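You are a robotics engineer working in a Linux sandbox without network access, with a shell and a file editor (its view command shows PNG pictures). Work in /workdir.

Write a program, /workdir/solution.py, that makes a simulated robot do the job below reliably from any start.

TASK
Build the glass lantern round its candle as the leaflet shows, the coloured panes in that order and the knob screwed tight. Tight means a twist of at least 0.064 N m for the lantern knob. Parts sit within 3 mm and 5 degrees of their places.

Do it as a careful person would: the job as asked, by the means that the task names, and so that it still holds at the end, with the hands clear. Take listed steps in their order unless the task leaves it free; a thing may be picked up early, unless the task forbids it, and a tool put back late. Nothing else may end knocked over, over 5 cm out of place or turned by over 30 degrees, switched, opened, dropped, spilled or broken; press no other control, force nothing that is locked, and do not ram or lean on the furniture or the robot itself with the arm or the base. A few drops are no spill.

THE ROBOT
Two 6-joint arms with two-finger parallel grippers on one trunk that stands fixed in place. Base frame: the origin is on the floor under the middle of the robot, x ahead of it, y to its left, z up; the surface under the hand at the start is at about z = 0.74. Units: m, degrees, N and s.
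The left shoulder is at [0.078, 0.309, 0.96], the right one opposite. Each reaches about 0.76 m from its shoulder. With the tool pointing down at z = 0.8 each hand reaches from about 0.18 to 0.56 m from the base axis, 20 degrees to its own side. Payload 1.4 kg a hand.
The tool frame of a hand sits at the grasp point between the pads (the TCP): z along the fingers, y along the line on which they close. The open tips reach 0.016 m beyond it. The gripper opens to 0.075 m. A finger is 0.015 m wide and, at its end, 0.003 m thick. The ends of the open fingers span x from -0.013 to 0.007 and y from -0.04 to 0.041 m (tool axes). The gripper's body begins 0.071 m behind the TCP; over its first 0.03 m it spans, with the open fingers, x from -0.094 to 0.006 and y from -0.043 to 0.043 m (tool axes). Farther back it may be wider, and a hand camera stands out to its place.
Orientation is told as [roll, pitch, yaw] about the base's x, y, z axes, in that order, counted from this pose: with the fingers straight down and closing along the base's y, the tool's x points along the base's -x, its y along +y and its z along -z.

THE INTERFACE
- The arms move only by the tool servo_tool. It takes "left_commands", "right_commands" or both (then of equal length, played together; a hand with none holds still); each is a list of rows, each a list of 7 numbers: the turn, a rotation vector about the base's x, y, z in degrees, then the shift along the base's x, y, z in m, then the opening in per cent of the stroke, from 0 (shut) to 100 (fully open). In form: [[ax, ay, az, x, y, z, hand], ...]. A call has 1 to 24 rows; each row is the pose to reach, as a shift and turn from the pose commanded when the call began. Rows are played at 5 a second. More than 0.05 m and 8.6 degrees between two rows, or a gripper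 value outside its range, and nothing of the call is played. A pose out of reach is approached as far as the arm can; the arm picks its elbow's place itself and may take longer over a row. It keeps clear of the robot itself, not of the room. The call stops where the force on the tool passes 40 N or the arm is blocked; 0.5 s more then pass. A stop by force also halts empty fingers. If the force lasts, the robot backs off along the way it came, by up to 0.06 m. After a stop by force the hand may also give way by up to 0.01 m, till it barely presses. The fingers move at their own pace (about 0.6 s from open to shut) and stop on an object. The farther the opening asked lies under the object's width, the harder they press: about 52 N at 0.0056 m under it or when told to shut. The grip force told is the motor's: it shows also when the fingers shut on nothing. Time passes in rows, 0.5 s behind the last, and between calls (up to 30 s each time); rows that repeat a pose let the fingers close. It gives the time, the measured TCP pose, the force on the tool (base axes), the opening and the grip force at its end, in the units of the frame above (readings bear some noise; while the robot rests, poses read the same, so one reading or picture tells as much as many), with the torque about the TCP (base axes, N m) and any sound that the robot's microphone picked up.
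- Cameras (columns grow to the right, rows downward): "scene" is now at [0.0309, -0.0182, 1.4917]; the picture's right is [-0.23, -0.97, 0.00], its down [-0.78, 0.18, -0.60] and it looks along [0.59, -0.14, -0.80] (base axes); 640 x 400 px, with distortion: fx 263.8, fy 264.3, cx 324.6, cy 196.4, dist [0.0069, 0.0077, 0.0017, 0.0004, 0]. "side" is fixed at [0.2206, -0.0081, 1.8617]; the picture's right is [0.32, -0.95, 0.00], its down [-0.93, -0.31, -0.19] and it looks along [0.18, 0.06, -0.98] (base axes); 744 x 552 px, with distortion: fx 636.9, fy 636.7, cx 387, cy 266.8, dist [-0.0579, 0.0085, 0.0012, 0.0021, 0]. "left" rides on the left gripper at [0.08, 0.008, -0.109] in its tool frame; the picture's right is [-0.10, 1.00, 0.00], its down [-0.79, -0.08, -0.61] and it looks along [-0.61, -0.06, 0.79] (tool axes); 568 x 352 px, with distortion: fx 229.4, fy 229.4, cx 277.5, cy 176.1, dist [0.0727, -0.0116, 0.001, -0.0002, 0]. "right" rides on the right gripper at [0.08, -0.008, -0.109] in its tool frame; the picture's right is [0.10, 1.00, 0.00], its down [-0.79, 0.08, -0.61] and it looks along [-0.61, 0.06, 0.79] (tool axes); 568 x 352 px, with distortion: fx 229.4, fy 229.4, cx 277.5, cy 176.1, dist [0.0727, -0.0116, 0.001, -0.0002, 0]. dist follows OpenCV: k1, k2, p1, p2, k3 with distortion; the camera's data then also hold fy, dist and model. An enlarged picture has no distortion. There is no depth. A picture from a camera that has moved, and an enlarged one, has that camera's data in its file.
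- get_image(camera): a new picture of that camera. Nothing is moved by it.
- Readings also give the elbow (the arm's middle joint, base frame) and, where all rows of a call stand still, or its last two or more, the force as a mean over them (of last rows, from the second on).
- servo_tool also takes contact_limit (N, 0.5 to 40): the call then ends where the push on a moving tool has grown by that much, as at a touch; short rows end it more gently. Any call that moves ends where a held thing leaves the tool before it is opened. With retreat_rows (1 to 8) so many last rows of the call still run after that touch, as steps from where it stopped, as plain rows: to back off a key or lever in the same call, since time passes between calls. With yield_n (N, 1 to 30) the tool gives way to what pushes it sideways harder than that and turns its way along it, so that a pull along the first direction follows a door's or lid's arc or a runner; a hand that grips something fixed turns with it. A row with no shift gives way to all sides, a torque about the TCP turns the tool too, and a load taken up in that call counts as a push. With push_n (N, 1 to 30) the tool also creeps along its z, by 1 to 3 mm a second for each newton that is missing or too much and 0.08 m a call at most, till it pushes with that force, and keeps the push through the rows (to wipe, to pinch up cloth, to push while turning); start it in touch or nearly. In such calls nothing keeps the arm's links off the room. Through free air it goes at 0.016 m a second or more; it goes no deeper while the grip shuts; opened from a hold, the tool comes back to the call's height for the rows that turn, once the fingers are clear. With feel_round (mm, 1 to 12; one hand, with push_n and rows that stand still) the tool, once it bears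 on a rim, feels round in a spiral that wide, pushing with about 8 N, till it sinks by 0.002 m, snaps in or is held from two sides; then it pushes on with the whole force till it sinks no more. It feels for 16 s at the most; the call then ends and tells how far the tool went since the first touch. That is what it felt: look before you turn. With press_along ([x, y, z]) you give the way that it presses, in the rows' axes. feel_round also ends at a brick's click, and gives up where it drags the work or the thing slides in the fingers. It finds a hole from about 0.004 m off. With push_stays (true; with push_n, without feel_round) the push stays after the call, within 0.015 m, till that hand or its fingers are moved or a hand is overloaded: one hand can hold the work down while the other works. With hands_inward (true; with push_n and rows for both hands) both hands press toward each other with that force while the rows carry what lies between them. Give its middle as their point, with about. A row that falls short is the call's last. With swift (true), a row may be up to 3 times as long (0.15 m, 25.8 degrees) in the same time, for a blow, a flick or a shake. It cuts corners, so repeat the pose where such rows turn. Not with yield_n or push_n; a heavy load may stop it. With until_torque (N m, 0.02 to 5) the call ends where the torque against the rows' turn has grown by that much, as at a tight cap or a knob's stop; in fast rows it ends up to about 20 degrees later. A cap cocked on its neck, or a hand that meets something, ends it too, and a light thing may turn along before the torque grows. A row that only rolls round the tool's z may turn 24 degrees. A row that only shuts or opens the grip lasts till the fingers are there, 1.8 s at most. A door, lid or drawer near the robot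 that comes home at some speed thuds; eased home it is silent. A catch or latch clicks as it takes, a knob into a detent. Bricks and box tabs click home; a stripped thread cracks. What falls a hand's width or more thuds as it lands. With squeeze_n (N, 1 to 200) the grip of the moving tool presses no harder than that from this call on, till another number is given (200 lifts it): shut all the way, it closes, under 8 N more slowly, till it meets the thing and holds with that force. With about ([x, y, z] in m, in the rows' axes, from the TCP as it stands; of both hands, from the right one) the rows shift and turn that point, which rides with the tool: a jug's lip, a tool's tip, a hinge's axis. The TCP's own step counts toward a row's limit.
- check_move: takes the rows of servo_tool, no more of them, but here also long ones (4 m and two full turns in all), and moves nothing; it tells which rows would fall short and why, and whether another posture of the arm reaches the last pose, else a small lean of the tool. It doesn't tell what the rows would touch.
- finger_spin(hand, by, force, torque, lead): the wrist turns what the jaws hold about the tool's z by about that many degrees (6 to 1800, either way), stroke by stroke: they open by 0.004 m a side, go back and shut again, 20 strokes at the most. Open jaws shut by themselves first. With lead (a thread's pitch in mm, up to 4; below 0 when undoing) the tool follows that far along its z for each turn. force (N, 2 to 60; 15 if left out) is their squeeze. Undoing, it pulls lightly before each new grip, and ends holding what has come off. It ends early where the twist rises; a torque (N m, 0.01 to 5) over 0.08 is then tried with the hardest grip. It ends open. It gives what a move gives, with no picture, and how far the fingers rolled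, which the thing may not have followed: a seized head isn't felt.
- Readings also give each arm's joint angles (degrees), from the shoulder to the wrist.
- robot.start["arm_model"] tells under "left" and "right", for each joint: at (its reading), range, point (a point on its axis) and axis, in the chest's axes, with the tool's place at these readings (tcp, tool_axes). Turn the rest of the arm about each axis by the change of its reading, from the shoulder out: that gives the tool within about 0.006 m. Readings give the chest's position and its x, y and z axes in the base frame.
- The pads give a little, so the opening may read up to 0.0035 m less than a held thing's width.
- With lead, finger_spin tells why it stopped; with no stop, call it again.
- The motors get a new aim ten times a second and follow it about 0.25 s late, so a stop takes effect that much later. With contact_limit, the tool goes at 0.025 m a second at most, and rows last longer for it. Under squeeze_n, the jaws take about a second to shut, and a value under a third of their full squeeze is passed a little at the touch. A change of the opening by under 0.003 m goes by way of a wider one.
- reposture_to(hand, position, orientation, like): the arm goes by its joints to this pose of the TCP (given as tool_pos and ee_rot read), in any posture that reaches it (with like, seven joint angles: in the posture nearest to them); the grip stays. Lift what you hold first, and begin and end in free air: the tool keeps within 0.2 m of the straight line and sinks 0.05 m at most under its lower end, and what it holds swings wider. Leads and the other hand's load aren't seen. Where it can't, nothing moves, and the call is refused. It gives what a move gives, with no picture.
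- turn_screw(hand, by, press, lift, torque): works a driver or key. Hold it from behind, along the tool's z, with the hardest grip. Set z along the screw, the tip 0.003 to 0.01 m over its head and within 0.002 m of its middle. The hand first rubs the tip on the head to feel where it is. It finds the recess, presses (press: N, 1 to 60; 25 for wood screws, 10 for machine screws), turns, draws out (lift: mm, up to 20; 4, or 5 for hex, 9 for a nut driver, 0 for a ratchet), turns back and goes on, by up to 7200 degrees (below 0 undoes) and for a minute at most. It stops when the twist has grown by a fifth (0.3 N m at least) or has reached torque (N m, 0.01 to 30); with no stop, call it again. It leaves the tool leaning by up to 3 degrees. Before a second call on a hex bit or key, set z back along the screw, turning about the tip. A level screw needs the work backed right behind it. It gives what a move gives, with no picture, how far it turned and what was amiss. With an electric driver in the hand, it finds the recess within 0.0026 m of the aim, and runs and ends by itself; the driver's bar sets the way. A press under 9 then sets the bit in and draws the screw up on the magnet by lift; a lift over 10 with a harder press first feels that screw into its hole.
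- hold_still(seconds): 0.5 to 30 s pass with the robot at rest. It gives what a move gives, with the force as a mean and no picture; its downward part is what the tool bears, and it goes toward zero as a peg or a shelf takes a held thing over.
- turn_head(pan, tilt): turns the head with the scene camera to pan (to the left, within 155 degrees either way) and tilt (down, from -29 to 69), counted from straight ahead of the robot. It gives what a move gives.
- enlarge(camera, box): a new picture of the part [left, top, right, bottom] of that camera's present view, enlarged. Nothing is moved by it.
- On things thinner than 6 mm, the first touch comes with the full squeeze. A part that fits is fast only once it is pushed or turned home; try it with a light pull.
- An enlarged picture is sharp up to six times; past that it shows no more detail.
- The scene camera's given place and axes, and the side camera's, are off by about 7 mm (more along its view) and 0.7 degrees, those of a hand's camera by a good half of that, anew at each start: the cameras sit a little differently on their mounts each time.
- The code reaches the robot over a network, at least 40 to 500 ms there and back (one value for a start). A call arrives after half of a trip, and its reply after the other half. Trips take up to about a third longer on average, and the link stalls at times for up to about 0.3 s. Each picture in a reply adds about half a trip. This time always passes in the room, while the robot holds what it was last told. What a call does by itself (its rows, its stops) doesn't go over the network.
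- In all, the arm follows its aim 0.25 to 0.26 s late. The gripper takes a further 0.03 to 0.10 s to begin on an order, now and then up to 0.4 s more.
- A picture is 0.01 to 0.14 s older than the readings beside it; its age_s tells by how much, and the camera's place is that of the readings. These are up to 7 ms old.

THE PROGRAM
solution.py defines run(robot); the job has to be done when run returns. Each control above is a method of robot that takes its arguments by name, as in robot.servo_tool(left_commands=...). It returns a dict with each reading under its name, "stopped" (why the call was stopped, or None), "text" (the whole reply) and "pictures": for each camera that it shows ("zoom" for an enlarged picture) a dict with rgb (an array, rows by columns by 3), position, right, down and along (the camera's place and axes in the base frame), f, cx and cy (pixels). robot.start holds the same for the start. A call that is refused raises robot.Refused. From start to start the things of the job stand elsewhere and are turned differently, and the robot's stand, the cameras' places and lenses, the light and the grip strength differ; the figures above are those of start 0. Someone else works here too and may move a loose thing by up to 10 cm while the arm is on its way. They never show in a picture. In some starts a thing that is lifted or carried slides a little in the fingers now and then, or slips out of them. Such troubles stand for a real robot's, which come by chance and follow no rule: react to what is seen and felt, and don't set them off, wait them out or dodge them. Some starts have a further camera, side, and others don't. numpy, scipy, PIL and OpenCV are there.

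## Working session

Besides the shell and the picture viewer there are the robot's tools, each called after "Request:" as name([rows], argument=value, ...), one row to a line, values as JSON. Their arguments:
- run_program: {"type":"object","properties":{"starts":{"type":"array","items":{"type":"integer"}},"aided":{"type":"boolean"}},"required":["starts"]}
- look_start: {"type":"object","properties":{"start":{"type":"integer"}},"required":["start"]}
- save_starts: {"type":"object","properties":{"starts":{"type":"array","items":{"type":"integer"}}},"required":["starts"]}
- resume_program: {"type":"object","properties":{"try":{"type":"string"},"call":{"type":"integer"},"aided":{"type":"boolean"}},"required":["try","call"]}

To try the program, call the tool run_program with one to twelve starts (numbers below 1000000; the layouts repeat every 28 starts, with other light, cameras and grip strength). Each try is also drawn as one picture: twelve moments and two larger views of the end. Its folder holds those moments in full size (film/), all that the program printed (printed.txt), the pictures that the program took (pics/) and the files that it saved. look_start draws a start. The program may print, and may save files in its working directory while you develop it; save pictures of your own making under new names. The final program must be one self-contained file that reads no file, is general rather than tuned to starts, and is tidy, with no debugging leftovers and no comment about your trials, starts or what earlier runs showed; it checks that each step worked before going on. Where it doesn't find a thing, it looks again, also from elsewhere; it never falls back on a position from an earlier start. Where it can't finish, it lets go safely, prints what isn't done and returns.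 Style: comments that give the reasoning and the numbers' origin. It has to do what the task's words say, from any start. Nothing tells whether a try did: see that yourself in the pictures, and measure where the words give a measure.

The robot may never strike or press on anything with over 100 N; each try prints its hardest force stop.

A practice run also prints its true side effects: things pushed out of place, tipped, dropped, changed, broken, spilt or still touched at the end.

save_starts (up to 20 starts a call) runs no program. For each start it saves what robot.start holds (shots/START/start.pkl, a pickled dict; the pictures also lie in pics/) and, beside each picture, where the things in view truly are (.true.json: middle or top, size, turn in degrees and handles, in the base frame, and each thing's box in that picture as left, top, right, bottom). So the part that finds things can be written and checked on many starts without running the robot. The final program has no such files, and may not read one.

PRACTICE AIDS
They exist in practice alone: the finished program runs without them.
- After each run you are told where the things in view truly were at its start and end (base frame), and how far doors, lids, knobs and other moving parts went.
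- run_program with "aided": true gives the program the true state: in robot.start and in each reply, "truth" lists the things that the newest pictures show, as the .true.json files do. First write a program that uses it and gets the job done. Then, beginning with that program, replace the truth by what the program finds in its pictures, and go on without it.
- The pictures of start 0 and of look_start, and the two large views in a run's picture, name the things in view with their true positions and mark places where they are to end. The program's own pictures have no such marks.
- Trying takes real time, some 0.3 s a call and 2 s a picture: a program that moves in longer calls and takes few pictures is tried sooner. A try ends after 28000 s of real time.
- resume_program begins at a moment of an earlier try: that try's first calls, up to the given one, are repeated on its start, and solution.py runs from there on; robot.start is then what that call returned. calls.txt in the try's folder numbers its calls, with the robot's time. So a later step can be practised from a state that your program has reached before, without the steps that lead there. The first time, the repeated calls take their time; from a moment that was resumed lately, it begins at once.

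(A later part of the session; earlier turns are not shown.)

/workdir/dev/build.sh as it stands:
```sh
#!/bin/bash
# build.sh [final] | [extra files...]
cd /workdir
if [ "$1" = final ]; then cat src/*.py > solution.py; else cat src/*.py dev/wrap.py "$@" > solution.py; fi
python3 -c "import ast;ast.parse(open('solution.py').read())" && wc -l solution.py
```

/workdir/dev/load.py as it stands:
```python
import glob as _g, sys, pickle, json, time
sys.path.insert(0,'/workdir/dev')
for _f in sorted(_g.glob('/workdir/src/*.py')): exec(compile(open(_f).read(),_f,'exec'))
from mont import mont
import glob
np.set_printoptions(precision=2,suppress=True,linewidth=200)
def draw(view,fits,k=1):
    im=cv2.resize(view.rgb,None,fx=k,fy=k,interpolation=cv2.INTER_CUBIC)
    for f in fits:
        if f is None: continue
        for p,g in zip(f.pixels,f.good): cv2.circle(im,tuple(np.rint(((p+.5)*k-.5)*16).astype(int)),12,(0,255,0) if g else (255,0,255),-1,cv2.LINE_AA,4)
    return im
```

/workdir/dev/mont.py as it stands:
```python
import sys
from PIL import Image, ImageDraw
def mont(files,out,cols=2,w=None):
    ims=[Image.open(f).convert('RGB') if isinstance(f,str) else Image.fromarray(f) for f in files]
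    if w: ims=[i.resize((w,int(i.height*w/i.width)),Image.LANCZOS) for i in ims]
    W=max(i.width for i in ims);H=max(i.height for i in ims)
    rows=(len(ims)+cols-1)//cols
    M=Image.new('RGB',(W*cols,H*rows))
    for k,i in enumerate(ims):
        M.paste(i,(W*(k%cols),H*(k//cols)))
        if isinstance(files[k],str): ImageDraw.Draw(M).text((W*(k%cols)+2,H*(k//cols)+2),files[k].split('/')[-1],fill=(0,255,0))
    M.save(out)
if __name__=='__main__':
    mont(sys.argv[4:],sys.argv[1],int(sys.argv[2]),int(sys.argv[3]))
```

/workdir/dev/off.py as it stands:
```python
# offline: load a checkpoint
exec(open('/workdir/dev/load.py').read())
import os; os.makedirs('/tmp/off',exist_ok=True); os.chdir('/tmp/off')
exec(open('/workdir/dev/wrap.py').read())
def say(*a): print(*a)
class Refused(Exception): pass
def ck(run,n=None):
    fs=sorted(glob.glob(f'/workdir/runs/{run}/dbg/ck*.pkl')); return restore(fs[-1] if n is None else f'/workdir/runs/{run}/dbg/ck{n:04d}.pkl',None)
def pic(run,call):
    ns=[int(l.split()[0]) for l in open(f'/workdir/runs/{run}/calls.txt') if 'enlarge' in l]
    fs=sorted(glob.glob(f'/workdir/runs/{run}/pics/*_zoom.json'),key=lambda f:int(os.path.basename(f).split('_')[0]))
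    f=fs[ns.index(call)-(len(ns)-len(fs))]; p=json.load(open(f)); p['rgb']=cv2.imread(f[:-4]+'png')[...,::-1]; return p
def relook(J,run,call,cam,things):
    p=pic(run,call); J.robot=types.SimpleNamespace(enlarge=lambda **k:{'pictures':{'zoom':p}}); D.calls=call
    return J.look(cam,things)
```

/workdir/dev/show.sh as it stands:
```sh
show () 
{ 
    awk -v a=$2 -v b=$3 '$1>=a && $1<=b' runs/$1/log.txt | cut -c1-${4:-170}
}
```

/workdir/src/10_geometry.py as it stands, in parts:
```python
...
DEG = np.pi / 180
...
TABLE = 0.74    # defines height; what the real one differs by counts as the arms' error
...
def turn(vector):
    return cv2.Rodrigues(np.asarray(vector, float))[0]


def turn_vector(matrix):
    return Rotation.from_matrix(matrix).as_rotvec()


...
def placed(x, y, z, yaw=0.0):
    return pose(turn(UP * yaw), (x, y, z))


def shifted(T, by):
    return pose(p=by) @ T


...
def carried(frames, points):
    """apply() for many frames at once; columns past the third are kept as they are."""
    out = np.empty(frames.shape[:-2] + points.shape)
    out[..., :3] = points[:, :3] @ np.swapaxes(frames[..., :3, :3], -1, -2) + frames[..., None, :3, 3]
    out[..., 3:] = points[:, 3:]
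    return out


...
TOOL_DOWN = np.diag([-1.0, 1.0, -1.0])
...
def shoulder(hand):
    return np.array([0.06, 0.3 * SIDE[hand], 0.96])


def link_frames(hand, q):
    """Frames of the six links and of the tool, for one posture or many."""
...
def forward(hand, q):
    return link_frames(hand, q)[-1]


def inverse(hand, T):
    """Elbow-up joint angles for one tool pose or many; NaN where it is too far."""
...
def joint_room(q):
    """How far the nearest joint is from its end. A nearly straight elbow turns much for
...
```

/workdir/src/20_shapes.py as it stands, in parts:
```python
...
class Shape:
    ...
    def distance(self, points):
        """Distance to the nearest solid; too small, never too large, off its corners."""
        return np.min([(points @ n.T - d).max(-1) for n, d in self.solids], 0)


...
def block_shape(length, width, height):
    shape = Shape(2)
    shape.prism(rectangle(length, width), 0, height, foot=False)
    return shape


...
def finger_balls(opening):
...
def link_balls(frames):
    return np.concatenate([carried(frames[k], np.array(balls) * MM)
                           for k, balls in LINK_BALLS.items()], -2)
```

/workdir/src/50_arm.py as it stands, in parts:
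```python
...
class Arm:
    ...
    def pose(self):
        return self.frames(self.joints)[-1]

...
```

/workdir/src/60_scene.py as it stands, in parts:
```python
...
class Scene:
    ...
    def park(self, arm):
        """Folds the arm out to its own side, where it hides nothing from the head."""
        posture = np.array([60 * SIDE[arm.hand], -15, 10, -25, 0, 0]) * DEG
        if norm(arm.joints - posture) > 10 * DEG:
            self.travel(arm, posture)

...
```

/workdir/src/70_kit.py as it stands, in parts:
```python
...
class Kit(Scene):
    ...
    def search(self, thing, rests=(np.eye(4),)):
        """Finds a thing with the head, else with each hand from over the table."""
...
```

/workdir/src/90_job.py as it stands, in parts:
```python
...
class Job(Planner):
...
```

```bash
cd /workdir; . dev/show.sh; show 024_start14 81 95 200; show 024_start14 234 249 200 | grep -v "look scene";show 024_start14 306 316 200; echo; show 024_start33 57 106 170 | grep -v "look scene"; d=runs/024_start14/dbg; e=runs/024_start33/dbg; python3 dev/mont.py /tmp/m.jpg 3 620 $d/0083.jpg $d/0238.jpg $d/0249.jpg $d/0309.jpg $e/0077.jpg $e/0060.jpg
```

```text
81 t152   look right candle:0.92/132[0.0 -0.0 -0.0 | -1.8 -1.0 0.5]
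81 t152 > shift_base
81 t152 > take right base ease 0.67 tilt 25 pad [  0. -50.  24.] q [ 24.  69. -43. -51.  -4. -11.]
82 t155   move r [564 -88 835] err [ 4.6 -4.5  9.2] dq [-0.48 -1.08  0.27 -0.31 -0.41  0.19] w69.7 F [0.5, -0.4, 0.6] Tz 0.01
83 t155   look right base:0.07/278[0.0 -0.0 0.8 | 0.3 0.3 0.2]
83 t155 TROUBLE in shift_base : the base is not where it was
83 t155 CHECKPOINT recover
84 t157   move r [563 -88 834] err [-0.4 -0.3 -1.4] dq [ 0.    0.06  0.16 -0.1  -0.03  0.01] w69.7 F [0.0, 0.4, 0.3] Tz 0.01
86 t158   look scene base:0.12/135[0.0 -0.0 0.6 | 1.0 1.1 0.0] pane_holder:0.95/76[-0.0 -0.0 -0.0 | -0.0 0.1 0.0] post_holder:0.99/68[0.0 -0.0 0.0 | -0.0 0.0 0.0] cup:0.98/125[0.0 -0.0 -0.1 | 0.2 1.4 
87 t158   look scene base:0.03/233[-0.0 -0.0 1.1 | 0.0 0.8 0.0]
89 t158   look scene base:1.00/231[0.0 0.0 -2.7 | -5.5 -3.5 -0.1]
91 t166   move r [ 179 -546 1075] err [ 2.1 -1.7  1.8] dq [ 0.28  0.39 -0.6  -0.07 -0.21 -0.27] w69.7 F [0.2, 0.7, -0.1] Tz -0.01
92 t166   look scene base:1.00/152[-0.0 0.0 0.0 | 0.2 0.0 -0.1] pane_holder:0.96/76[-0.0 -0.0 -0.0 | -0.0 0.0 0.0] post_holder:0.99/69[0.0 -0.0 0.0 | -0.0 0.0 -0.0] cup:0.97/125[0.0 -0.0 -0.0 | 0.0 0.
92 t166 > locate cup
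93 t166   look scene cup:0.88/129[-0.1 0.1 -0.0 | 0.1 0.1 -0.5]
93 t166 > locate candle
94 t166   look scene candle:0.94/99[0.2 -0.1 -0.0 | -0.3 -0.2 -0.1]
94 t166 > fit_part cup
95 t166   look scene base:1.00/152[0.0 0.0 -0.0 | 0.1 0.0 -0.0] pane_holder:0.95/76[-0.0 -0.0 -0.0 | -0.0 0.0 0.0] post_holder:0.99/69[0.0 -0.0 -0.0 | -0.0 0.0 0.0] cup:0.98/125[-0.0 0.1 -0.0 | 0.1 0.
95 t166 CHECKPOINT make_room
95 t166 > shift_base
95 t166 > take left base ease 0.82 tilt 35 pad [ 0. 50. 24.] q [-27.  67. -35. -61.  19.  30.]
234 t368 > take right post 4 ease 0.95 tilt 35 pad [  0.   0. 112.] q [ 44.  49. -24. -50.  26.  41.]
236 t377   move l [ 176  532 1067] err [ 1.8 -0.9 -2.4] dq [-0.19 -0.13  0.67 -0.52 -0.33  0.16] w64.9 F [0.4, 0.0, -0.5] Tz 0.01
237 t380   move r [400  82 924] err [ 1.2 -2.4  3.4] dq [-0.14 -0.84  0.75 -0.43 -0.57 -0.63] w38.7 F [-1.8, -2.0, -0.7] Tz -0.01
238 t380   look right post_4:0.38/210[0.0 -0.1 0.9 | -1.2 2.9 0.9]
238 t380 TROUBLE in fit_part post 4 : the post 4 is not where it was
238 t380 CHECKPOINT recover
239 t382   move r [400  82 922] err [ 0.1  0.4 -1.9] dq [ 0.    0.17  0.12 -0.24  0.08  0.01] w38.7 F [-1.0, -0.9, -0.3] Tz 0.02
241 t385   move r [398  72 968] err [ -1.9   1.9 -10.3] dq [ 0.43  1.01  0.25 -0.22 -0.43 -0.32] w38.7 F [-0.2, -0.1, -0.6] Tz -0.03
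244 t393   move r [ 179 -543 1074] err [1.4 0.7 0.2] dq [ 0.36 -0.04  0.01 -0.05 -0.02  0.06] w38.7 F [0.3, -0.2, 0.4] Tz 0.02
245 t393 > fit_part post 4
246 t393 > take right post 4 ease 0.95 tilt 35 pad [  0.   0. 112.] q [ 44.  49. -24. -50.  26.  41.]
248 t401   move r [402  81 925] err [ 3.1 -4.3  4.4] dq [-0.53 -0.34 -0.42  0.74 -0.16 -0.1 ] w38.7 F [-0.9, -2.1, -1.7] Tz -0.01
249 t401   look right post_4:0.39/338[-0.0 0.0 -4.1 | 1.9 -2.2 -0.9]
249 t401 TROUBLE in fit_part post 4 : the post 4 is not where it was
249 t401 CHECKPOINT recover
306 t499   look scene knob:0.75/132[-0.0 0.0 -0.0 | -0.0 -0.0 0.0]
306 t499 > take right post 4 ease 0.95 tilt 35 pad [  0.   0. 112.] q [ 44.  49. -24. -50.  26.  41.]
308 t508   move r [400  82 923] err [ 0.9 -3.2  2.5] dq [-0.21 -0.75  0.73 -0.19 -0.45 -0.47] w38.7 F [-1.3, -0.4, 0.2] Tz 0.0
309 t508   look right post_4:0.57/341[0.0 0.1 4.5 | -0.8 2.7 0.9]
310 t511   move r [405 100 866] err [4.3 2.8 1.9] dq [-0.17  0.18 -0.41 -0.9   0.21 -0.31] w38.7 F [0.1, 0.1, 0.3] Tz 0.03
311 t511   look right post_4:0.67/326[-0.1 -0.1 -0.0 | 0.4 -1.8 -0.2] JUMP-post_4:0.97/327[-0.2 -0.2 0.2 | 1.1 -3.2 -0.1]
312 t516   land 1234.6 [-0.3 0.0 0.2 | 0.2 0.9 -0.7] trim [ 0.1  0.5 -0.5  0.1  0.3  0.3]
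313 t516   look right post_4:0.90/209[0.0 0.1 -0.3 | -1.1 -0.1 0.0] JUMP-post_4:0.97/323[-0.0 0.1 -1.7 | -3.3 -0.2 -0.3]
314 t522   land 123456 [-0.1 -0.2 -0.3 | -1.0 1.4 -0.6] trim [ 0.1  0.5 -0.5  0.1  0.3  0.3]
315 t522   look right post_4:0.83/207[-0.1 0.1 -0.2 | 1.0 0.3 0.1] JUMP-post_4:0.96/336[-0.1 0.1 -2.4 | 3.2 0.7 0.4]
316 t527   land 123456 [0.1 0.1 0.1 | 0.8 0.4 0.5] trim [ 0.1  0.5 -0.5  0.1  0.3  0.3]

57 t97   pursue r [ 341 -108  771] err [ 1.9 -9.1  1.5] [-1.3 -0.3 -0.9] F [6.1, -7.2, 2.2] [0.86, 0.03, -0.4]
58 t97   look right base:0.98/291[0.5 0.5 -0.1 | -0.3 0.2 0.4]
59 t100   pursue r [328 -93 771] err [-1.5 -4.8  1.2] [-1.   0.  -0.7] F [7.1, -7.8, 2.8] [0.91, 0.08, -0.43]
60 t100   look right base:0.98/289[0.3 0.2 -0.0 | -0.1 0.1 0.3]
61 t101    ROBOT servo_tool None right hand out of reach, approached as far as the arm can: row 3 (row 3: the arm would meet the robot's body; short by 0.004 m and 0.0 de
61 t101 TROUBLE in shift_base : the right arm fell short
61 t101 CHECKPOINT recover
61 t101 > let_go right base
62 t103   move r [327 -93 771] err [-0.1  0.1  0.1] dq [ 0.01 -0.04  0.05 -0.03  0.02 -0.1 ] w52.7 F [5.2, -7.8, 1.8] Tz -0.41
64 t105    ROBOT servo_tool None right hand out of reach, approached as far as the arm can: row 2 (row 2: the arm would meet the robot's body; short by 0.008 m and 2.0 de
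64 t105   move r [316 -86 770] err [  7.5   0.7 -58.5] dq [ -0.83  10.43   2.82 -13.45   0.28   0.83] w70.3 F [3.9, -5.2, 2.2] Tz -0.18
64 t105 TROUBLE in let_go right base : the right arm fell short
64 t105 CHECKPOINT recover
65 t106   move r [316 -86 770] err [-0.  -0.   0.2] dq [ 0.   -0.04  0.01  0.01  0.03  0.12] w70.3 F [4.3, -3.8, 1.6] Tz -0.18
67 t110   move r [282 -82 816] err [-26.2   4.1 -11.9] dq [1.48 1.16 1.02 1.6  4.54 1.13] w69.7 F [0.1, -0.9, -0.2] Tz 0.0
68 t113   move r [279 -79 867] err [-28.7   7.3 -10.8] dq [1.8  0.51 1.41 1.61 5.35 1.24] w69.7 F [0.7, -0.2, -0.3] Tz 0.03
71 t120   move r [ 164 -518 1056] err [-25.7   9.5 -11. ] dq [-6.3   0.85  0.25  5.36  5.96  9.4 ] w69.7 F [-0.6, -0.1, -0.8] Tz 0.02
72 t120 > fit_part cup
73 t120 CHECKPOINT make_room
73 t120 > take right cup ease 0.95 tilt 0 pad [ 0.  0. 24.] q [ 22.  17.  51. -68.  -0.  26.]
74 t127   move r [ 226 -222  825] err [-25.6   8.6  -4.6] dq [ 4.02  2.18  0.24  3.33  1.35 -1.17] w64.8 F [0.8, 0.5, 0.3] Tz 0.04
75 t127   look right cup:0.90/120[-0.1 0.1 0.0 | -1.1 0.9 -0.5]
76 t130   move r [ 242 -222  773] err [-8.8  7.5  3.5] dq [ 3.08  0.27 -1.02  3.09 -0.24 -0.28] w64.8 F [-0.5, 0.9, 2.9] Tz -0.02
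77 t130   look right cup:0.23/114[0.0 -0.1 -0.0 | 0.7 0.2 0.1]
77 t130 TROUBLE in fit_part cup : the cup is not where it was
77 t130 CHECKPOINT recover
78 t133   move r [ 218 -215  769] err [-23.4   7.   -4.8] dq [ 4.05  2.77 -0.38  2.94  1.08 -0.87] w64.8 F [-0.6, -0.9, 0.6] Tz -0.01
80 t135    ROBOT servo_tool None right hand out of reach, approached as far as the arm can: row 4 (row 4: the arm would meet the robot's body; short by 0.005 m and 1.0 de
80 t135   move r [ 206 -208  771] err [-14.4   6.1 -57.8] dq [  3.46  12.23   3.79 -13.01   0.4   -0.95] w64.5 F [0.1, -0.1, 2.1] Tz -0.02
80 t135 TROUBLE in recover : the right arm fell short
80 t135 CHECKPOINT recover
81 t136   move r [ 206 -208  771] err [-0.1 -0.  -0. ] dq [ 0.01 -0.    0.01  0.    0.01 -0.01] w64.5 F [0.5, -1.4, 2.5] Tz 0.0
83 t140   move r [ 199 -210  826] err [-9.7 -3.1 -4.2] dq [ 0.19  1.15  0.86  0.31  0.71 -0.09] w64.5 F [0.1, -0.4, -1.2] Tz 0.02
84 t141    ROBOT servo_tool None right hand out of reach, approached as far as the arm can: row 3 (row 3: the arm would meet the robot's body; short by 0.009 m and 0.0 de
84 t141   move r [ 195 -210  829] err [-14.   -3.5 -51.6] dq [  0.25   7.57   6.78 -11.15   1.33  -0.07] w64.5 F [0.7, 0.1, -0.2] Tz 0.0
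84 t141 TROUBLE in recover : the right arm fell short
84 t141 CHECKPOINT recover
85 t143   move r [ 195 -210  829] err [ 0.   0.1 -0. ] dq [ 0.01  0.   -0.01 -0.    0.01 -0.01] w64.5 F [1.2, -0.7, -0.5] Tz -0.01
87 t146   move r [ 199 -208  887] err [-1.   0.2 -0.9] dq [ 0.19  0.41 -0.03  0.08  0.03 -0.1 ] w64.5 F [-0.9, 0.0, -0.2] Tz -0.01
88 t149   move r [ 199 -208  937] err [-0.6  0.4 -1.3] dq [ 0.17  0.74 -0.13  0.17  0.04 -0.1 ] w64.5 F [-0.6, 0.1, -1.5] Tz -0.01
94 t155   move r [ 191 -523 1064] err [ 0.7  5.1 -2.9] dq [ 0.37 -0.14  0.48  0.62  0.59  0.31] w64.5 F [0.2, 0.5, -0.2] Tz 0.02
95 t155 > fit_part cup
96 t155 CHECKPOINT make_room
96 t155 > take right cup ease 0.95 tilt 0 pad [ 0.  0. 24.] q [ 26.  13.  56. -69.  -0.  37.]
97 t163   move r [ 237 -229  834] err [2.  2.2 3.7] dq [-0.03 -0.23 -0.9   0.85  0.25 -0.8 ] w64.5 F [-0.8, -1.0, 0.3] Tz -0.02
98 t163   look right cup:0.96/133[-0.0 0.0 0.0 | -0.4 0.9 -0.3]
99 t167   move r [ 234 -229  772] err [-1.2  0.8  2.2] dq [ 0.03 -0.72  0.05  0.65  0.39 -0.02] w64.5 F [0.3, -0.3, 1.1] Tz -0.02
100 t167   look right cup:0.96/139[0.0 -0.1 0.0 | 0.7 0.7 0.2]
101 t172   land .2345. [-0.6 0.4 -0.4 | 1.3 2.3 -0.5] trim [ 0.   0.2  0.6 -0.6 -0.2  0.6]
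102 t172   look right cup:0.95/140[-0.0 0.1 -0.0 | -0.1 -0.5 -0.0]
103 t178   land 12345. [-0.1 -0.1 -0.5 | -0.8 1.7 -0.0] trim [ 0.   0.2  0.6 -0.6 -0.2  0.6]
104 t178   look right cup:0.92/139[0.0 -0.0 0.1 | 0.1 0.6 0.1]
106 t182   pursue r [ 230 -231  814] err [-3.2 -1.7 -5.6] [-0.4  0.9  0.1] F [-0.3, -1.1, -2.2] [-0.02, -0.03, 0.02]
106 t182 CHECKPOINT enter right cup
```

View /tmp/m.jpg

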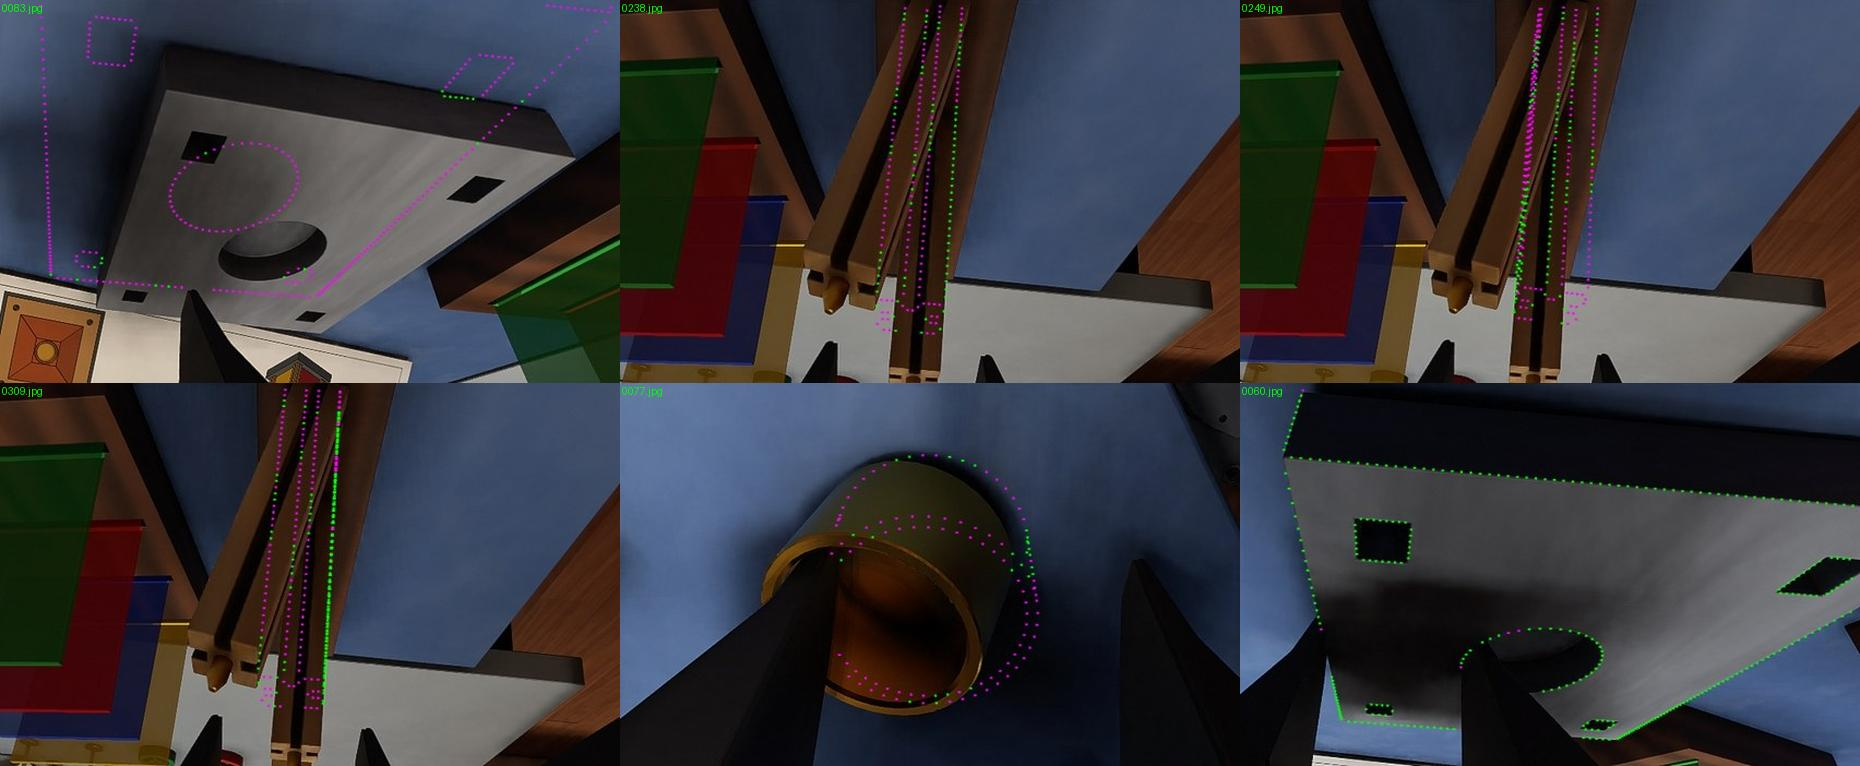

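```bash
cd /workdir; . dev/show.sh; for s in 36 33 12; do n=$(grep "has been moved" runs/024_start$s/log.txt | head -1| cut -d' ' -f1); echo == $s; show 024_start$s $((n-1)) $((n+8)) 260 | grep -vE "move [lr]" | sed -E 's/\[[^]]*\|/[/g' | cut -c1-200; done; cat > /tmp/a.py <<'E'
exec(open('/workdir/dev/off.py').read())
for n in (61,64,80,84):
    K=ck('024_start33',n); a=K.arms['right']; fr=link_frames('right',a.motors); B=np.r_[link_balls(fr),carried(fr[-1],finger_balls(a.width))]
    d=K.deck.distance(B[:,:3]-[0,0,TABLE])-B[:,3]; k=np.argsort(d)[:4]; print(n,k,d[k]*1e3,B[k[0]]*1e3,(a.root.value[:3,3]-shoulder('right'))*1e3)
E
python3 /tmp/a.py
```

```text
== 36
145 t231   look scene roof:0.32/69[ -0.0 0.0 0.0]
146 t231   look scene knob:None
146 t231 TROUBLE in fit_part candle : something has been moved
146 t231 CHECKPOINT recover
150 t238   look scene base:0.99/140[ 0.1 -0.0 -0.0] pane_holder:0.96/81[ 0.0 0.0 0.0] post_holder:1.00/76[ -0.0 0.0 -0.0] candle:0.96/78[ 0.0 -0.1 -0.0] knob:None
151 t238   look scene knob:None
153 t238   look scene roof:0.10/246[ 0.6 -7.4 0.0]
154 t238   look scene roof:0.20/193[ -3.4 0.7 -0.0]
== 33
131 t209   look scene roof:None
132 t209   look scene knob:0.51/107[ -0.0 0.0 0.0]
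132 t209 TROUBLE in fit_part candle : something has been moved
132 t209 CHECKPOINT recover
135 t214   look scene base:0.97/104[ 0.0 0.0 -0.0] pane_holder:0.94/87[ 0.0 -0.0 -0.0] post_holder:0.98/63[ -0.0 0.0 0.0] roof:None knob:0.38/105[ 0.0 0.0 0.0]
136 t214   look scene roof:None
137 t214   look scene knob:0.51/107[ -0.0 0.0 0.0]
139 t214   look scene candle:None
140 t214   look scene candle:None
== 12
213 t343   look scene base:1.00/134[ 0.0 0.0 0.0] pane_holder:0.86/50[ -0.0 0.0 -0.0] post_holder:0.90/61[ 0.0 0.0 -0.0] roof:0.11/298[ -0.0 0.0 0.0] knob:0.53/138[ 0.1 0.5 0.0]
214 t343   look scene roof:0.08/509[ -0.0 0.0 0.0]
214 t343 TROUBLE in fit_part post 3 : something has been moved
214 t343 CHECKPOINT recover
218 t350   look scene base:1.00/139[ 0.0 0.0 -0.0] pane_holder:0.92/49[ -0.0 0.0 -0.0] post_holder:0.92/61[ 0.0 0.0 -0.0] knob:0.56/138[ -0.0 -0.1 -0.0]
220 t350   look scene roof:0.92/520[ 0.3 -3.5 0.1]
222 t356   look scene base:1.00/139[ 0.0 0.0 -0.0] pane_holder:0.98/91[ -0.0 0.0 0.0] post_holder:0.93/72[ 0.0 0.0 0.0] roof:0.96/304[ 0.0 0.1 0.0] knob:0.55/138[ 0.0 -0.0 -0.0]
222 t356 > locate knob
61 [26 29  0  8] [25.38 67.98 75.77 85.02] [209.38 -95.06 844.51  24.  ] [-7.03  8.04  1.07]
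64 [26 29  0 28] [15.56 58.52 75.79 78.73] [199.56 -93.78 846.3   24.  ] [-7.03  8.04  1.07]
80 [26 78 70 64] [-6.43 16.24 16.74 17.62] [ 177.57 -268.4   897.72   24.  ] [-6.18  8.35  1.36]
84 [34 40 46 52] [6.61 7.43 8.23 8.57] [ 168.21 -192.76  816.22    1.59] [-6.18  8.35  1.36]
```

```bash
cd /workdir; cat > exp/guard.py <<'E'
import re
def main(robot):
    J=Job(robot); a=J.arms['right']; J.park(J.arms['left']); rng=np.random.default_rng(1); rec=[]
    start=forward('right',a.command)
    while len(rec)<260:
        y,z,yaw,tilt=rng.uniform([-.45,.76,-110,0],[.12,1.02,110,50]); z=.76+(z-.76)**2/.26
        T0=placed(.38,y,z,yaw*DEG)@pose(turn([0,-tilt*DEG,0])@TOOL_DOWN)
        Ts=np.array([shifted(T0,(-.01*k,0,0)) for k in range(24)]); ok=np.cumprod(joint_room(inverse('right',Ts))>2*DEG).astype(bool)
        if ok.sum()<8: continue
        Ts=Ts[ok]
        rows=[np.r_[turn_vector(T[:3,:3]@start[:3,:3].T)/DEG,T[:3,3]-start[:3,3],90].tolist() for T in Ts]
        r=robot.r.check_move(right_commands=rows); rec.append((Ts,r['text']))
    pickle.dump(rec,open('rec.pkl','wb'))
E
dev/build.sh exp/guard.py; python3 dev/mont.py /tmp/m.jpg 4 470 $(for s in 0 12 14 23 26 33 36 38 39 58; do n=$(grep -E "look scene knob:0" runs/024_start$s/log.txt | head -1 | cut -d' ' -f1); printf "runs/024_start$s/dbg/%04d.jpg " $n; done) runs/024_start33/dbg/0132.jpg runs/024_start12/dbg/0223.jpg; for s in 0 12 14 23 26 33 36 38 39 58; do grep -E "look scene knob:0" runs/024_start$s/log.txt | head -1|cut -c1-40; done
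```

```text
2147 solution.py
17 t8   look scene knob:0.77/144[0.0 -0.
18 t10   look scene knob:0.73/140[0.0 0.
17 t9   look scene knob:0.78/134[-0.0 0.
17 t9   look scene knob:0.75/134[0.0 -0.
18 t10   look scene knob:0.73/143[0.0 0.
17 t8   look scene knob:0.77/140[0.0 0.0
17 t8   look scene knob:0.75/138[0.0 -0.
17 t9   look scene knob:0.80/134[-0.0 -0
17 t8   look scene knob:0.82/140[-0.0 -0
17 t9   look scene knob:0.78/144[0.0 -0.
```

Request:
run_program(starts=[33], aided=true)

```text
start 33: the program ran to its end; ended at 40 s after 261 calls; force stops 0; side effects: none; picture: runs/027_start33/film.png
truly, at the start (base frame, m): lantern base middle [0.419, -0.072, 0.753], turned -166.0 degrees; grooved post middle [0.343, 0.259, 0.824], turned -105.0 degrees; grooved post middle [0.329, 0.207, 0.824], turned -105.0 degrees; grooved post middle [0.315, 0.155, 0.824], turned -105.0 degrees; grooved post middle [0.301, 0.103, 0.824], turned -105.0 degrees; red glass pane middle [0.475, 0.12, 0.809], turned -15.0 degrees; yellow glass pane middle [0.495, 0.197, 0.809], turned -15.0 degrees; green glass pane middle [0.464, 0.079, 0.809], turned -15.0 degrees; blue glass pane middle [0.485, 0.156, 0.809], turned -15.0 degrees; brass candle cup middle [0.264, -0.23, 0.756], turned 85.0 degrees; cream pillar candle middle [0.407, -0.257, 0.778], turned -24.0 degrees; lantern roof middle [0.537, -0.307, 0.776], turned -11.0 degrees; lantern knob middle [0.34, -0.281, 0.754], turned 9.0 degrees; red centring cap middle [0.424, 0.6, 0.747], turned -90.0 degrees; post holder middle [0.322, 0.181, 0.752], turned -105.0 degrees; green centring cap middle [0.504, 0.6, 0.747], turned -90.0 degrees
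truly, at the end (base frame, m): lantern base middle [0.419, -0.072, 0.753], turned -166.0 degrees; grooved post middle [0.343, 0.259, 0.824], turned -105.0 degrees; grooved post middle [0.329, 0.207, 0.824], turned -105.0 degrees; grooved post middle [0.315, 0.155, 0.824], turned -105.0 degrees; grooved post middle [0.301, 0.103, 0.824], turned -105.0 degrees; red glass pane middle [0.475, 0.12, 0.809], turned -15.0 degrees; yellow glass pane middle [0.495, 0.197, 0.809], turned -15.0 degrees; green glass pane middle [0.464, 0.079, 0.809], turned -15.0 degrees; blue glass pane middle [0.485, 0.156, 0.809], turned -15.0 degrees; brass candle cup middle [0.264, -0.23, 0.756], turned 85.0 degrees; cream pillar candle middle [0.407, -0.257, 0.778], turned -24.0 degrees; lantern roof middle [0.537, -0.307, 0.776], turned -11.0 degrees; lantern knob middle [0.34, -0.281, 0.754], turned 9.0 degrees; post holder middle [0.322, 0.181, 0.752], turned -105.0 degrees; red centring cap middle [0.424, 0.6, 0.747], turned -90.0 degrees; pane holder middle [0.48, 0.138, 0.754], turned -105.0 degrees
```

View /tmp/m.jpg

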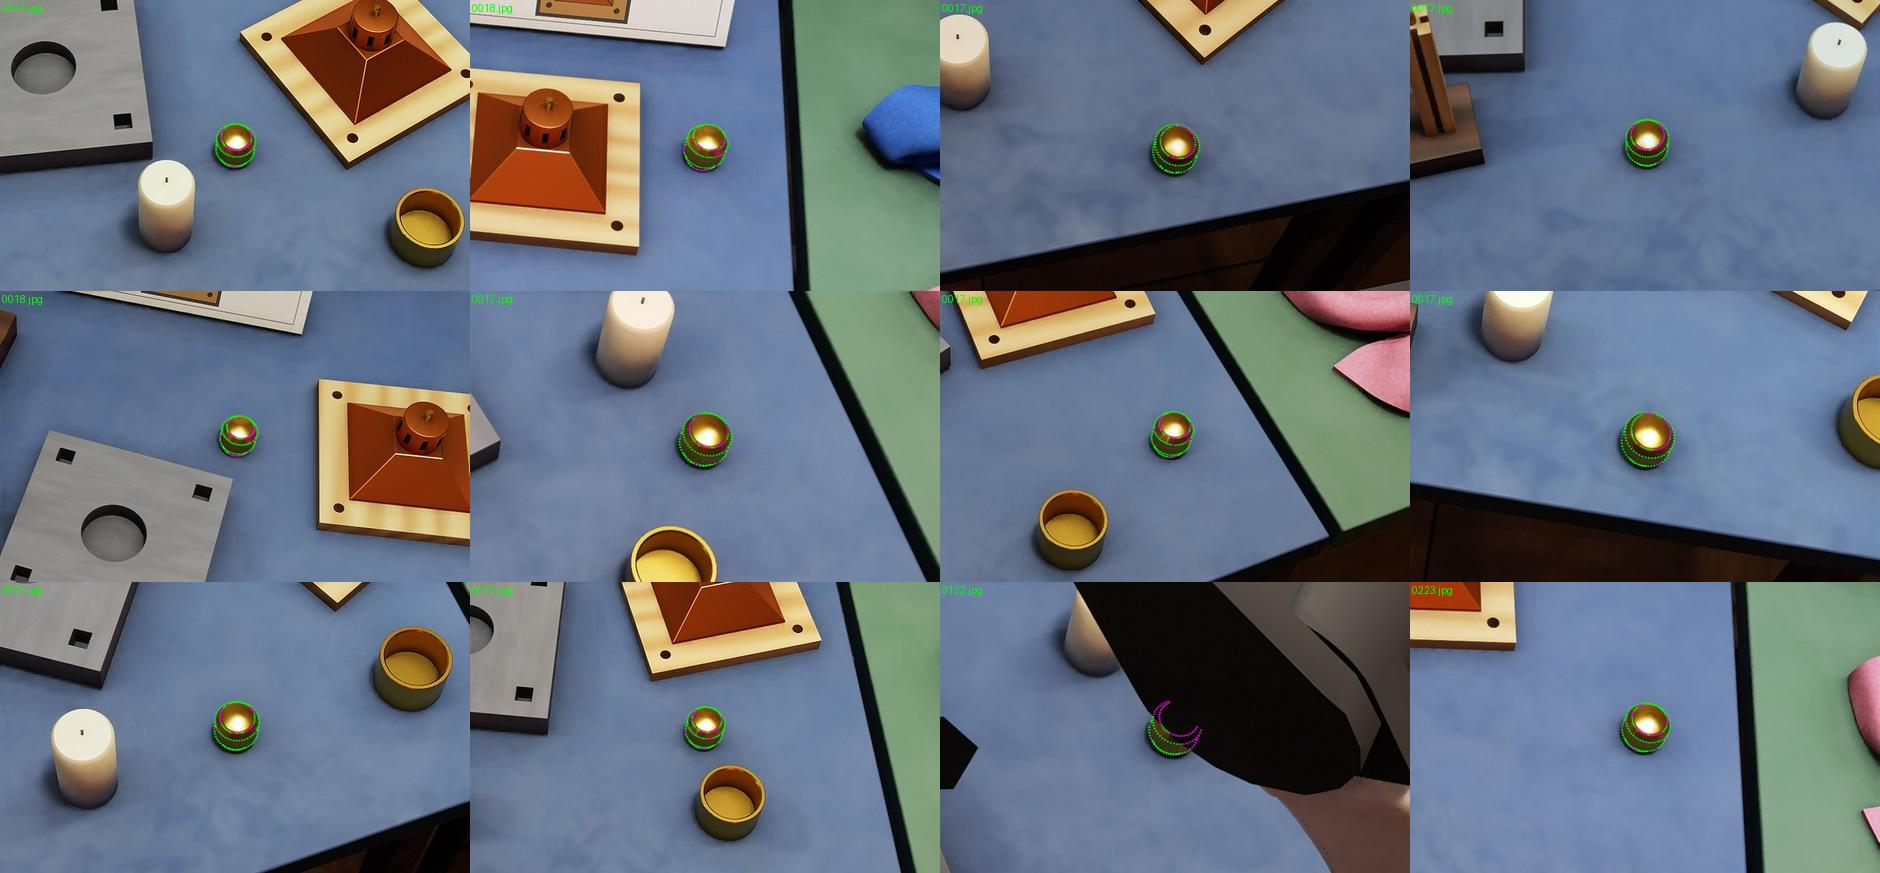

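```bash
cd /workdir; cat > /tmp/a.py <<'E'
exec(open('/workdir/dev/load.py').read())
import pickle,re,collections
np.set_printoptions(precision=0,suppress=True,linewidth=200)
rec=pickle.load(open('runs/027_start33/rec.pkl','rb'))
print(collections.Counter(re.sub(r'[-\d.]+','#',t)[:160] for _,t in rec).most_common(4))
deck=block_shape(320,900,160); rows=[]
def balls(T):
    fr=link_frames('right',inverse('right',T)); return np.r_[link_balls(fr),carried(fr[-1],finger_balls(.0675))]
free=[]
for Ts,t in rec:
    m=re.search(r"row (\d+)[^;]*?robot's body",t)
    T=Ts[int(m.group(1))-1] if m else Ts[-1]
    B=balls(T); d=deck.distance(B[:,:3]-[0,0,TABLE])-B[:,3]; k=d.argmin()
    (rows if m else free).append([*T[:3,3]*1e3,k,d[k]*1e3,*B[k,:3]*1e3,*inverse('right',T)/DEG])
rows=np.array(rows); print(len(rows)); print(rows[np.argsort(-rows[:,4])][:70:2]); print(np.percentile(rows[:,4],[0,10,25,50,75,90,100])); free=np.array(free); print(free[np.argsort(free[:,4])][:10])
E
python3 /tmp/a.py
```

```text
[('every row is in reach', 73), ("right hand would fall short: row #, #, #, #, #, # (row #: the arm would meet the robot's body; short by # m and # degrees; no clear posture reaches the last pos", 28), ("right hand would fall short: row #, #, #, #, #, #, #, # (row #: the arm would meet the robot's body; short by # m and # degrees; no clear posture reaches the la", 20), ("right hand would fall short: row #, #, #, #, #, #, #, #, # (row #: the arm would meet the robot's body; short by # m and # degrees; no clear posture reaches the", 20)]
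187
[[ 240. -255.  990.    0.   53.   24. -309. 1001.   14.  -54.   50.  -41.    1.    1.]
 [ 220. -181.  926.   52.   31.  195. -152.  933.   38.  -34.   52.  -46.   -3.   -6.]
 [ 210. -349.  936.   41.   26.  186. -375.  928.   -7.  -46.   54.  -35.  -18.  -32.]
 [ 160. -321.  937.   34.   21.  148. -288.  922.  -26.  -52.   53.  -18.   20.   49.]
 [ 230. -153.  921.   26.   19.  121. -249.  943.   40.  -46.   65.  -66.    1.    1.]
 [ 240. -221.  792.   72.   14.  185. -186.  855.   29.    2.   60.  -64.    8.   75.]
 [ 230.  -97.  760.   72.   12.  183.  -85.  837.   41.   15.   60.  -93.   27.   54.]
 [ 240. -330.  765.   72.   10.  181. -288.  820.    4.    5.   69.  -73.    0.  102.]
 [ 230.   84.  760.   78.    9.  180.   53.  799.   62.   33.   44. -124.   14.   12.]
 [ 230. -150.  766.   72.    8.  179. -126.  837.   38.   10.   60.  -79.   18.   63.]
 [ 230. -173.  761.   78.    8.  179. -191.  806.   23.    5.   78. -108.   28.   45.]
 [ 230. -131.  786.   72.    7.  177. -110.  857.   42.    8.   55.  -71.   17.   63.]
 [ 230.   60.  779.   72.    6.  177.   80.  850.   63.   35.   17.  -66.   13.   42.]
 [ 180. -262.  922.   35.    5.  157. -289.  907.   28.  -39.   53.  -21.  -21.  -70.]
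 [ 220. -430.  760.   73.    5.  176. -425.  839.  -16.   12.   69.  -86.  -43.  -82.]
 [ 220. -408.  761.   73.    5.  175. -413.  840.  -11.    8.   74.  -91.  -41.  -76.]
 [ 220. -194.  795.   79.    4.  175. -190.  850.   30.   -0.   61.  -56.   -9. -116.]
 [ 230.   20.  813.   26.    4.  188. -113.  859.   60.   14.   46.  -96.    7.   10.]
 [ 220.  -11.  763.   72.    3.  174.   -1.  840.   54.   22.   49.  -97.   23.   39.]
 [ 190. -285.  918.   35.    2.  156. -275.  904.   -2.  -33.   51.  -16.   -8. -104.]
 [ 240. -275.  791.   26.    2.  186. -139.  809.   38.   11.   60.  -54.  -46. -113.]
 [ 260. -224.  760.   26.    1.  185. -127.  841.   26.   11.   61.  -77.  -21.  -77.]
 [ 260. -207.  760.   26.    1.  185. -114.  846.   28.   12.   59.  -75.  -19.  -78.]
 [ 210.   58.  806.   26.    0.  156.  127.  924.   62.   32.   15.  -46.   -1. -113.]
 [ 240. -439.  762.   26.   -1.  183. -331.  844.  -36.    9.   65.  -92.   -9.  -25.]
 [ 220. -272.  807.   26.   -1.  183. -388.  889.    4.  -15.   69.  -62.   19.   66.]
 [ 220. -167.  768.   26.   -2.  182. -276.  859.   39.    6.   65.  -85.    9.   31.]
 [ 190. -368.  894.   47.   -2.  160. -389.  894.  -31.  -23.   52.  -35.   -2.  -18.]
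 [ 200. -141.  806.   26.   -3.  126. -195.  921.   47.    8.   49.  -60.   -1.  -11.]
 [ 280. -288.  786.   26.   -4.  180. -201.  850.   12.   -1.   67.  -85.  -23.  -49.]
 [ 180.  -28.  870.   64.   -4.  162.    8.  898.   62.   16.   21.  -39.   -1.  -38.]
 [ 180.   60.  806.   78.   -5.  166.  102.  862.   67.   38.    4.  -43.   -1.  -47.]
 [ 300. -203.  779.   26.   -5.  179. -120.  792.   44.   14.   62.  -89.  -48.  -72.]
 [ 160. -303.  911.   34.   -5.  134. -279.  897.    7.  -37.   54.  -22.    4.   36.]
 [ 280.  -45.  772.   26.   -5.  179.   38.  840.   55.   31.   26.  -54.  -27.  -95.]]
[-48. -25. -17.  -8.  -0.   8.  53.]
[[ 150. -187.  883.   34.  -33.  115. -180.  868.   48.  -37.   61.  -41.   10.   30.]
 [ 150. -171.  888.   34.  -28.  115. -167.  874.   59.  -18.   50.  -37.    2.   22.]
 [ 150.  -46.  896.   34.  -21.  117.  -32.  881.   70.   -0.   34.  -47.   -1.   -3.]
 [ 190. -181.  883.   26.  -20.   71.  -97.  904.   72.   -9.   51.  -25.  -44. -114.]
 [ 310. -239.  764.   26.  -18.  166. -215.  778.   27.   18.   81. -142.  -26.  -25.]
 [ 150.   41.  899.   34.  -17.  137.   74.  885.   75.   17.   12.  -38.  -11.  -52.]
 [ 150.   56.  900.   35.  -16.  140.   22.  885.   80.   25.    2.  -22.  -24. -101.]
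 [ 300. -205.  780.   26.   -6.  178. -285.  799.   15.    8.   82. -136.   13.   12.]
 [ 200. -205.  882.   59.   -4.  161. -207.  898.   38.  -16.   50.  -26.  -18. -115.]
 [ 150. -142.  916.   34.   -0.  150. -107.  901.   74.  -29.   51.  -35.  -28.  -64.]]
```

```bash
cd /workdir; cp -r src /tmp/src_024; cat dev/ed.py; cat dev/mock.sh; cat dev/plan28.py; sed -n 1,200p dev/mock.py; cat dev/load.py
```

```text
def sub(f,a,b):
    import glob
    f=glob.glob(f'/workdir/src/{f}*')[0] if '/' not in f else f
    s=open(f).read(); assert s.count(a)==1,(f,a,s.count(a)); open(f,'w').write(s.replace(a,b))
def between(f,a,b,new):
    import glob
    f=glob.glob(f'/workdir/src/{f}*')[0] if '/' not in f else f
    s=open(f).read(); assert s.count(a)==1,(f,a,s.count(a)); i=s.index(a); j=s.index(b,i+len(a)) if b else len(s); open(f,'w').write(s[:i]+new+s[j:])
cd /workdir; export OMP_NUM_THREADS=1; python3 dev/mock.py ${1:-0 26} > /tmp/m1.txt 2>&1 & FAIL=0.06 python3 dev/mock.py ${2:-12 23} > /tmp/m2.txt 2>&1; wait; tail -qn 25 /tmp/m1.txt /tmp/m2.txt
exec(open('/workdir/dev/off.py').read())
import types
def layout(s):
    th={}
    for f in glob.glob(f'/workdir/shots/{s}/pics/*.true.json'):
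        for t in json.load(open(f))['things']:
            if 'size' in t: th[(t['name'],tuple(t['centre']))]=t
    return list(th.values())
def tp(t): return placed(*t['centre'][:2],t['foot_top_z'][0],t['yaw']*DEG)
def make(s):
    J=Job(types.SimpleNamespace(start=pickle.load(open(f'/workdir/shots/{s}/start.pkl','rb'))))
    th=layout(s);g=lambda n:[t for t in th if n in t['name']]
    m=lambda L,d=0:placed(*np.mean([t['centre'][:2] for t in L],0),.74,(L[0]['yaw']+d)*DEG)
    for t,T in ((J.base,tp(g('lantern base')[0])),(J.roof,tp(g('lantern roof')[0])),(J.knob,tp(g('lantern knob')[0])),(J.cup,tp(g('brass candle')[0])),(J.candle,tp(g('cream')[0])),(J.post_holder,m(g('grooved'))),(J.pane_holder,m(g('glass pane'),90))): t.value=T; t.known=True
    for k,p in enumerate(J.posts): p.parent=J.post_holder;p.value=placed((k-1.5)*.054,0,.009);p.known=True
    for p in J.panes: p.parent=J.pane_holder;p.value=inv(J.pane_holder.value)@tp(g(p.shape.colour+' glass')[0]);p.known=True
    H=np.concatenate([t.hull for t in J.things]);lo,hi=H.min(0),H.max(0)
    J.leaflet.value=placed(hi[0]+.095,(lo[1]+hi[1])/2,.74);J.leaflet.known=True
    J.table=cv2.boxPoints(((float(min(lo[0]-.02,.26)+.3),float((lo[1]+hi[1])/2)),(.6,float(hi[1]-lo[1]+.04)),0))
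    for a in J.arms.values(): a.motors=np.array([60*SIDE[a.hand],-15,10,-25,0,0])*DEG
    J.share_out_corners(); return J
if __name__=='__main__':
  for s in map(int,sys.argv[1:]):
    J=make(s);o=[];t0=time.time();J.share_out_sides(0)
    def aside(p,w,least):
        e,T=J.plan_aside(p,w); o.append('<%s %.1f %s>'%(p.name,e,T is not None and round(norm((T-p.pose)[:2,3])/MM)))
        if e>least: p.value=T
    J.set_aside=aside
    e0=J.outlook(J.base.pose,0);w,met=J.plan_station()
    if w is not None:
        for p in met: aside(p,w,0)
        h=J.handle(w);o.append('[%.1f: %d legs %d %d %d° dL%d h%.1f%s]'%(e0,len(w)-1,*((w[-1]-w[0])/[MM,MM,DEG]).round(),norm(w[-1][:2]-[.06,.3])/MM,h[0],h[1].hand[0]));J.base.value=standing(w)[-1];J.share_out_corners()
    for p in J.parts:
        if p is J.posts[0]: J.fetch_nearer(J.knob)
        if p is J.panes[0]: J.share_out_sides(J.best_ring()[1])
        J.fetch_nearer(p)
        e,a,g=J.plan(p);o.append(('%s%.1f/%d'%(a.hand[0],e,round(np.arccos(-g[2,2])/DEG))+('z%d'%round(apply(g,PAD)[2]/MM) if p in J.panes else '')).replace('0.','.') if e<.8 else a.hand[0]);p.parent=J.base;p.value=p.seat;p.seated=True
    print(s,*o,'%.0fs'%(time.time()-t0),flush=True)
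# crude dry run: ideal arms, every look succeeds (or fails at random)
exec(open('/workdir/dev/plan28.py').read().split("if __name__")[0])
LOG=[]
def say(*a): LOG.append(' '.join(map(str,a)))
def checkpoint(*a): say('CK',a[1])
class Refused(Exception): pass
class R:
    Refused=Refused
    def servo_tool(s,**k):
        h='left' if 'left_commands' in k else 'right'; rows=np.array(k[h+'_commands']); a=s.J.arms[h]; T0=forward(h,a.command); D.calls+=1
        assert np.isfinite(rows).all() and 0<len(rows)<=24
        Ts=[T0]+[pose(turn(r[:3]*DEG)@T0[:3,:3],T0[:3,3]+r[3:6]) for r in rows]
        for A,B in zip(Ts,Ts[1:]):
            d=to_twist(inv(A)@B); assert norm(d[:3])<8.6*DEG and norm(d[3:])<.05,d
        s.t+=len(rows)*.2+.8
        T=Ts[-1]; q=inverse(h,T)/DEG; S=SIDE[h]; w=rows[-1,6]/100*STROKE; P=apply(T,PAD)
        if w==0: w=(a.load or min([s.J.base]+s.J.parts,key=lambda p:min(norm(apply(p.pose@t@g,PAD)-P) for g in p.grips[::17] for t in p.turns))).width
        spin=turn_vector(T[:3,:3]@T0[:3,:3].T)[2]; kn=s.J.knob; tq=0
        if kn.parent is s.J.roof and rows[-1,6]==0:
            kn.value=kn.value.copy(); kn.value[2,3]=max(.064,kn.value[2,3]+spin/6.28*.001); tq=.25*(kn.value[2,3]<=.064)
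        return {'stopped':None,'text':'',h+'_width':w,h+'_tool_pos':T[:3,3],h+'_ee_rot':Rotation.from_matrix(T[:3,:3]@TOOL_DOWN).as_euler('xyz',degrees=True),h+'_joint angles':[-S*q[0],q[1],0,q[2]+90,q[3]+90,S*q[4]+90,S*q[5]],h+'_ft_force':[0,0,0],h+'_ft_torque':[0,0,tq]}
rng=np.random.default_rng(1); FAIL=float(os.environ.get('FAIL',0))
def look(s,c,things,*a): return [bool(rng.random()>FAIL)]*len(things)
def find(s,t,*a): t.value=t.pose; t.parent=None; t.known=True; return True
Scene.look=look; Scene.find=find; Job.survey=lambda s:None; LAG[:]*=.3; STIFFNESS[:]=1e4
for n in map(int,sys.argv[1:]):
    J=make(n); r=R(); r.J=J; r.t=0; J.robot=r; t0=time.time(); LOG.clear(); D.calls=0
    for a in J.arms.values(): a.robot=r; a.command=a.motors
    for p in J.posts: p.seat=None
    try: J.build()
    except Exception: print(*LOG[-2:],*[l for l in traceback.format_exc().split('\n') if '/src/' in l][-3:],traceback.format_exc().split('\n')[-2],sep='\n')
    print(n,'calls',D.calls,'t',round(r.t),'cpu',round(time.time()-t0),flush=True); open(f'/tmp/mock{n}.txt','w').write('\n'.join(LOG))
import glob as _g, sys, pickle, json, time
sys.path.insert(0,'/workdir/dev')
for _f in sorted(_g.glob('/workdir/src/*.py')): exec(compile(open(_f).read(),_f,'exec'))
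from mont import mont
import glob
np.set_printoptions(precision=2,suppress=True,linewidth=200)
def draw(view,fits,k=1):
    im=cv2.resize(view.rgb,None,fx=k,fy=k,interpolation=cv2.INTER_CUBIC)
    for f in fits:
        if f is None: continue
        for p,g in zip(f.pixels,f.good): cv2.circle(im,tuple(np.rint(((p+.5)*k-.5)*16).astype(int)),12,(0,255,0) if g else (255,0,255),-1,cv2.LINE_AA,4)
    return im
```

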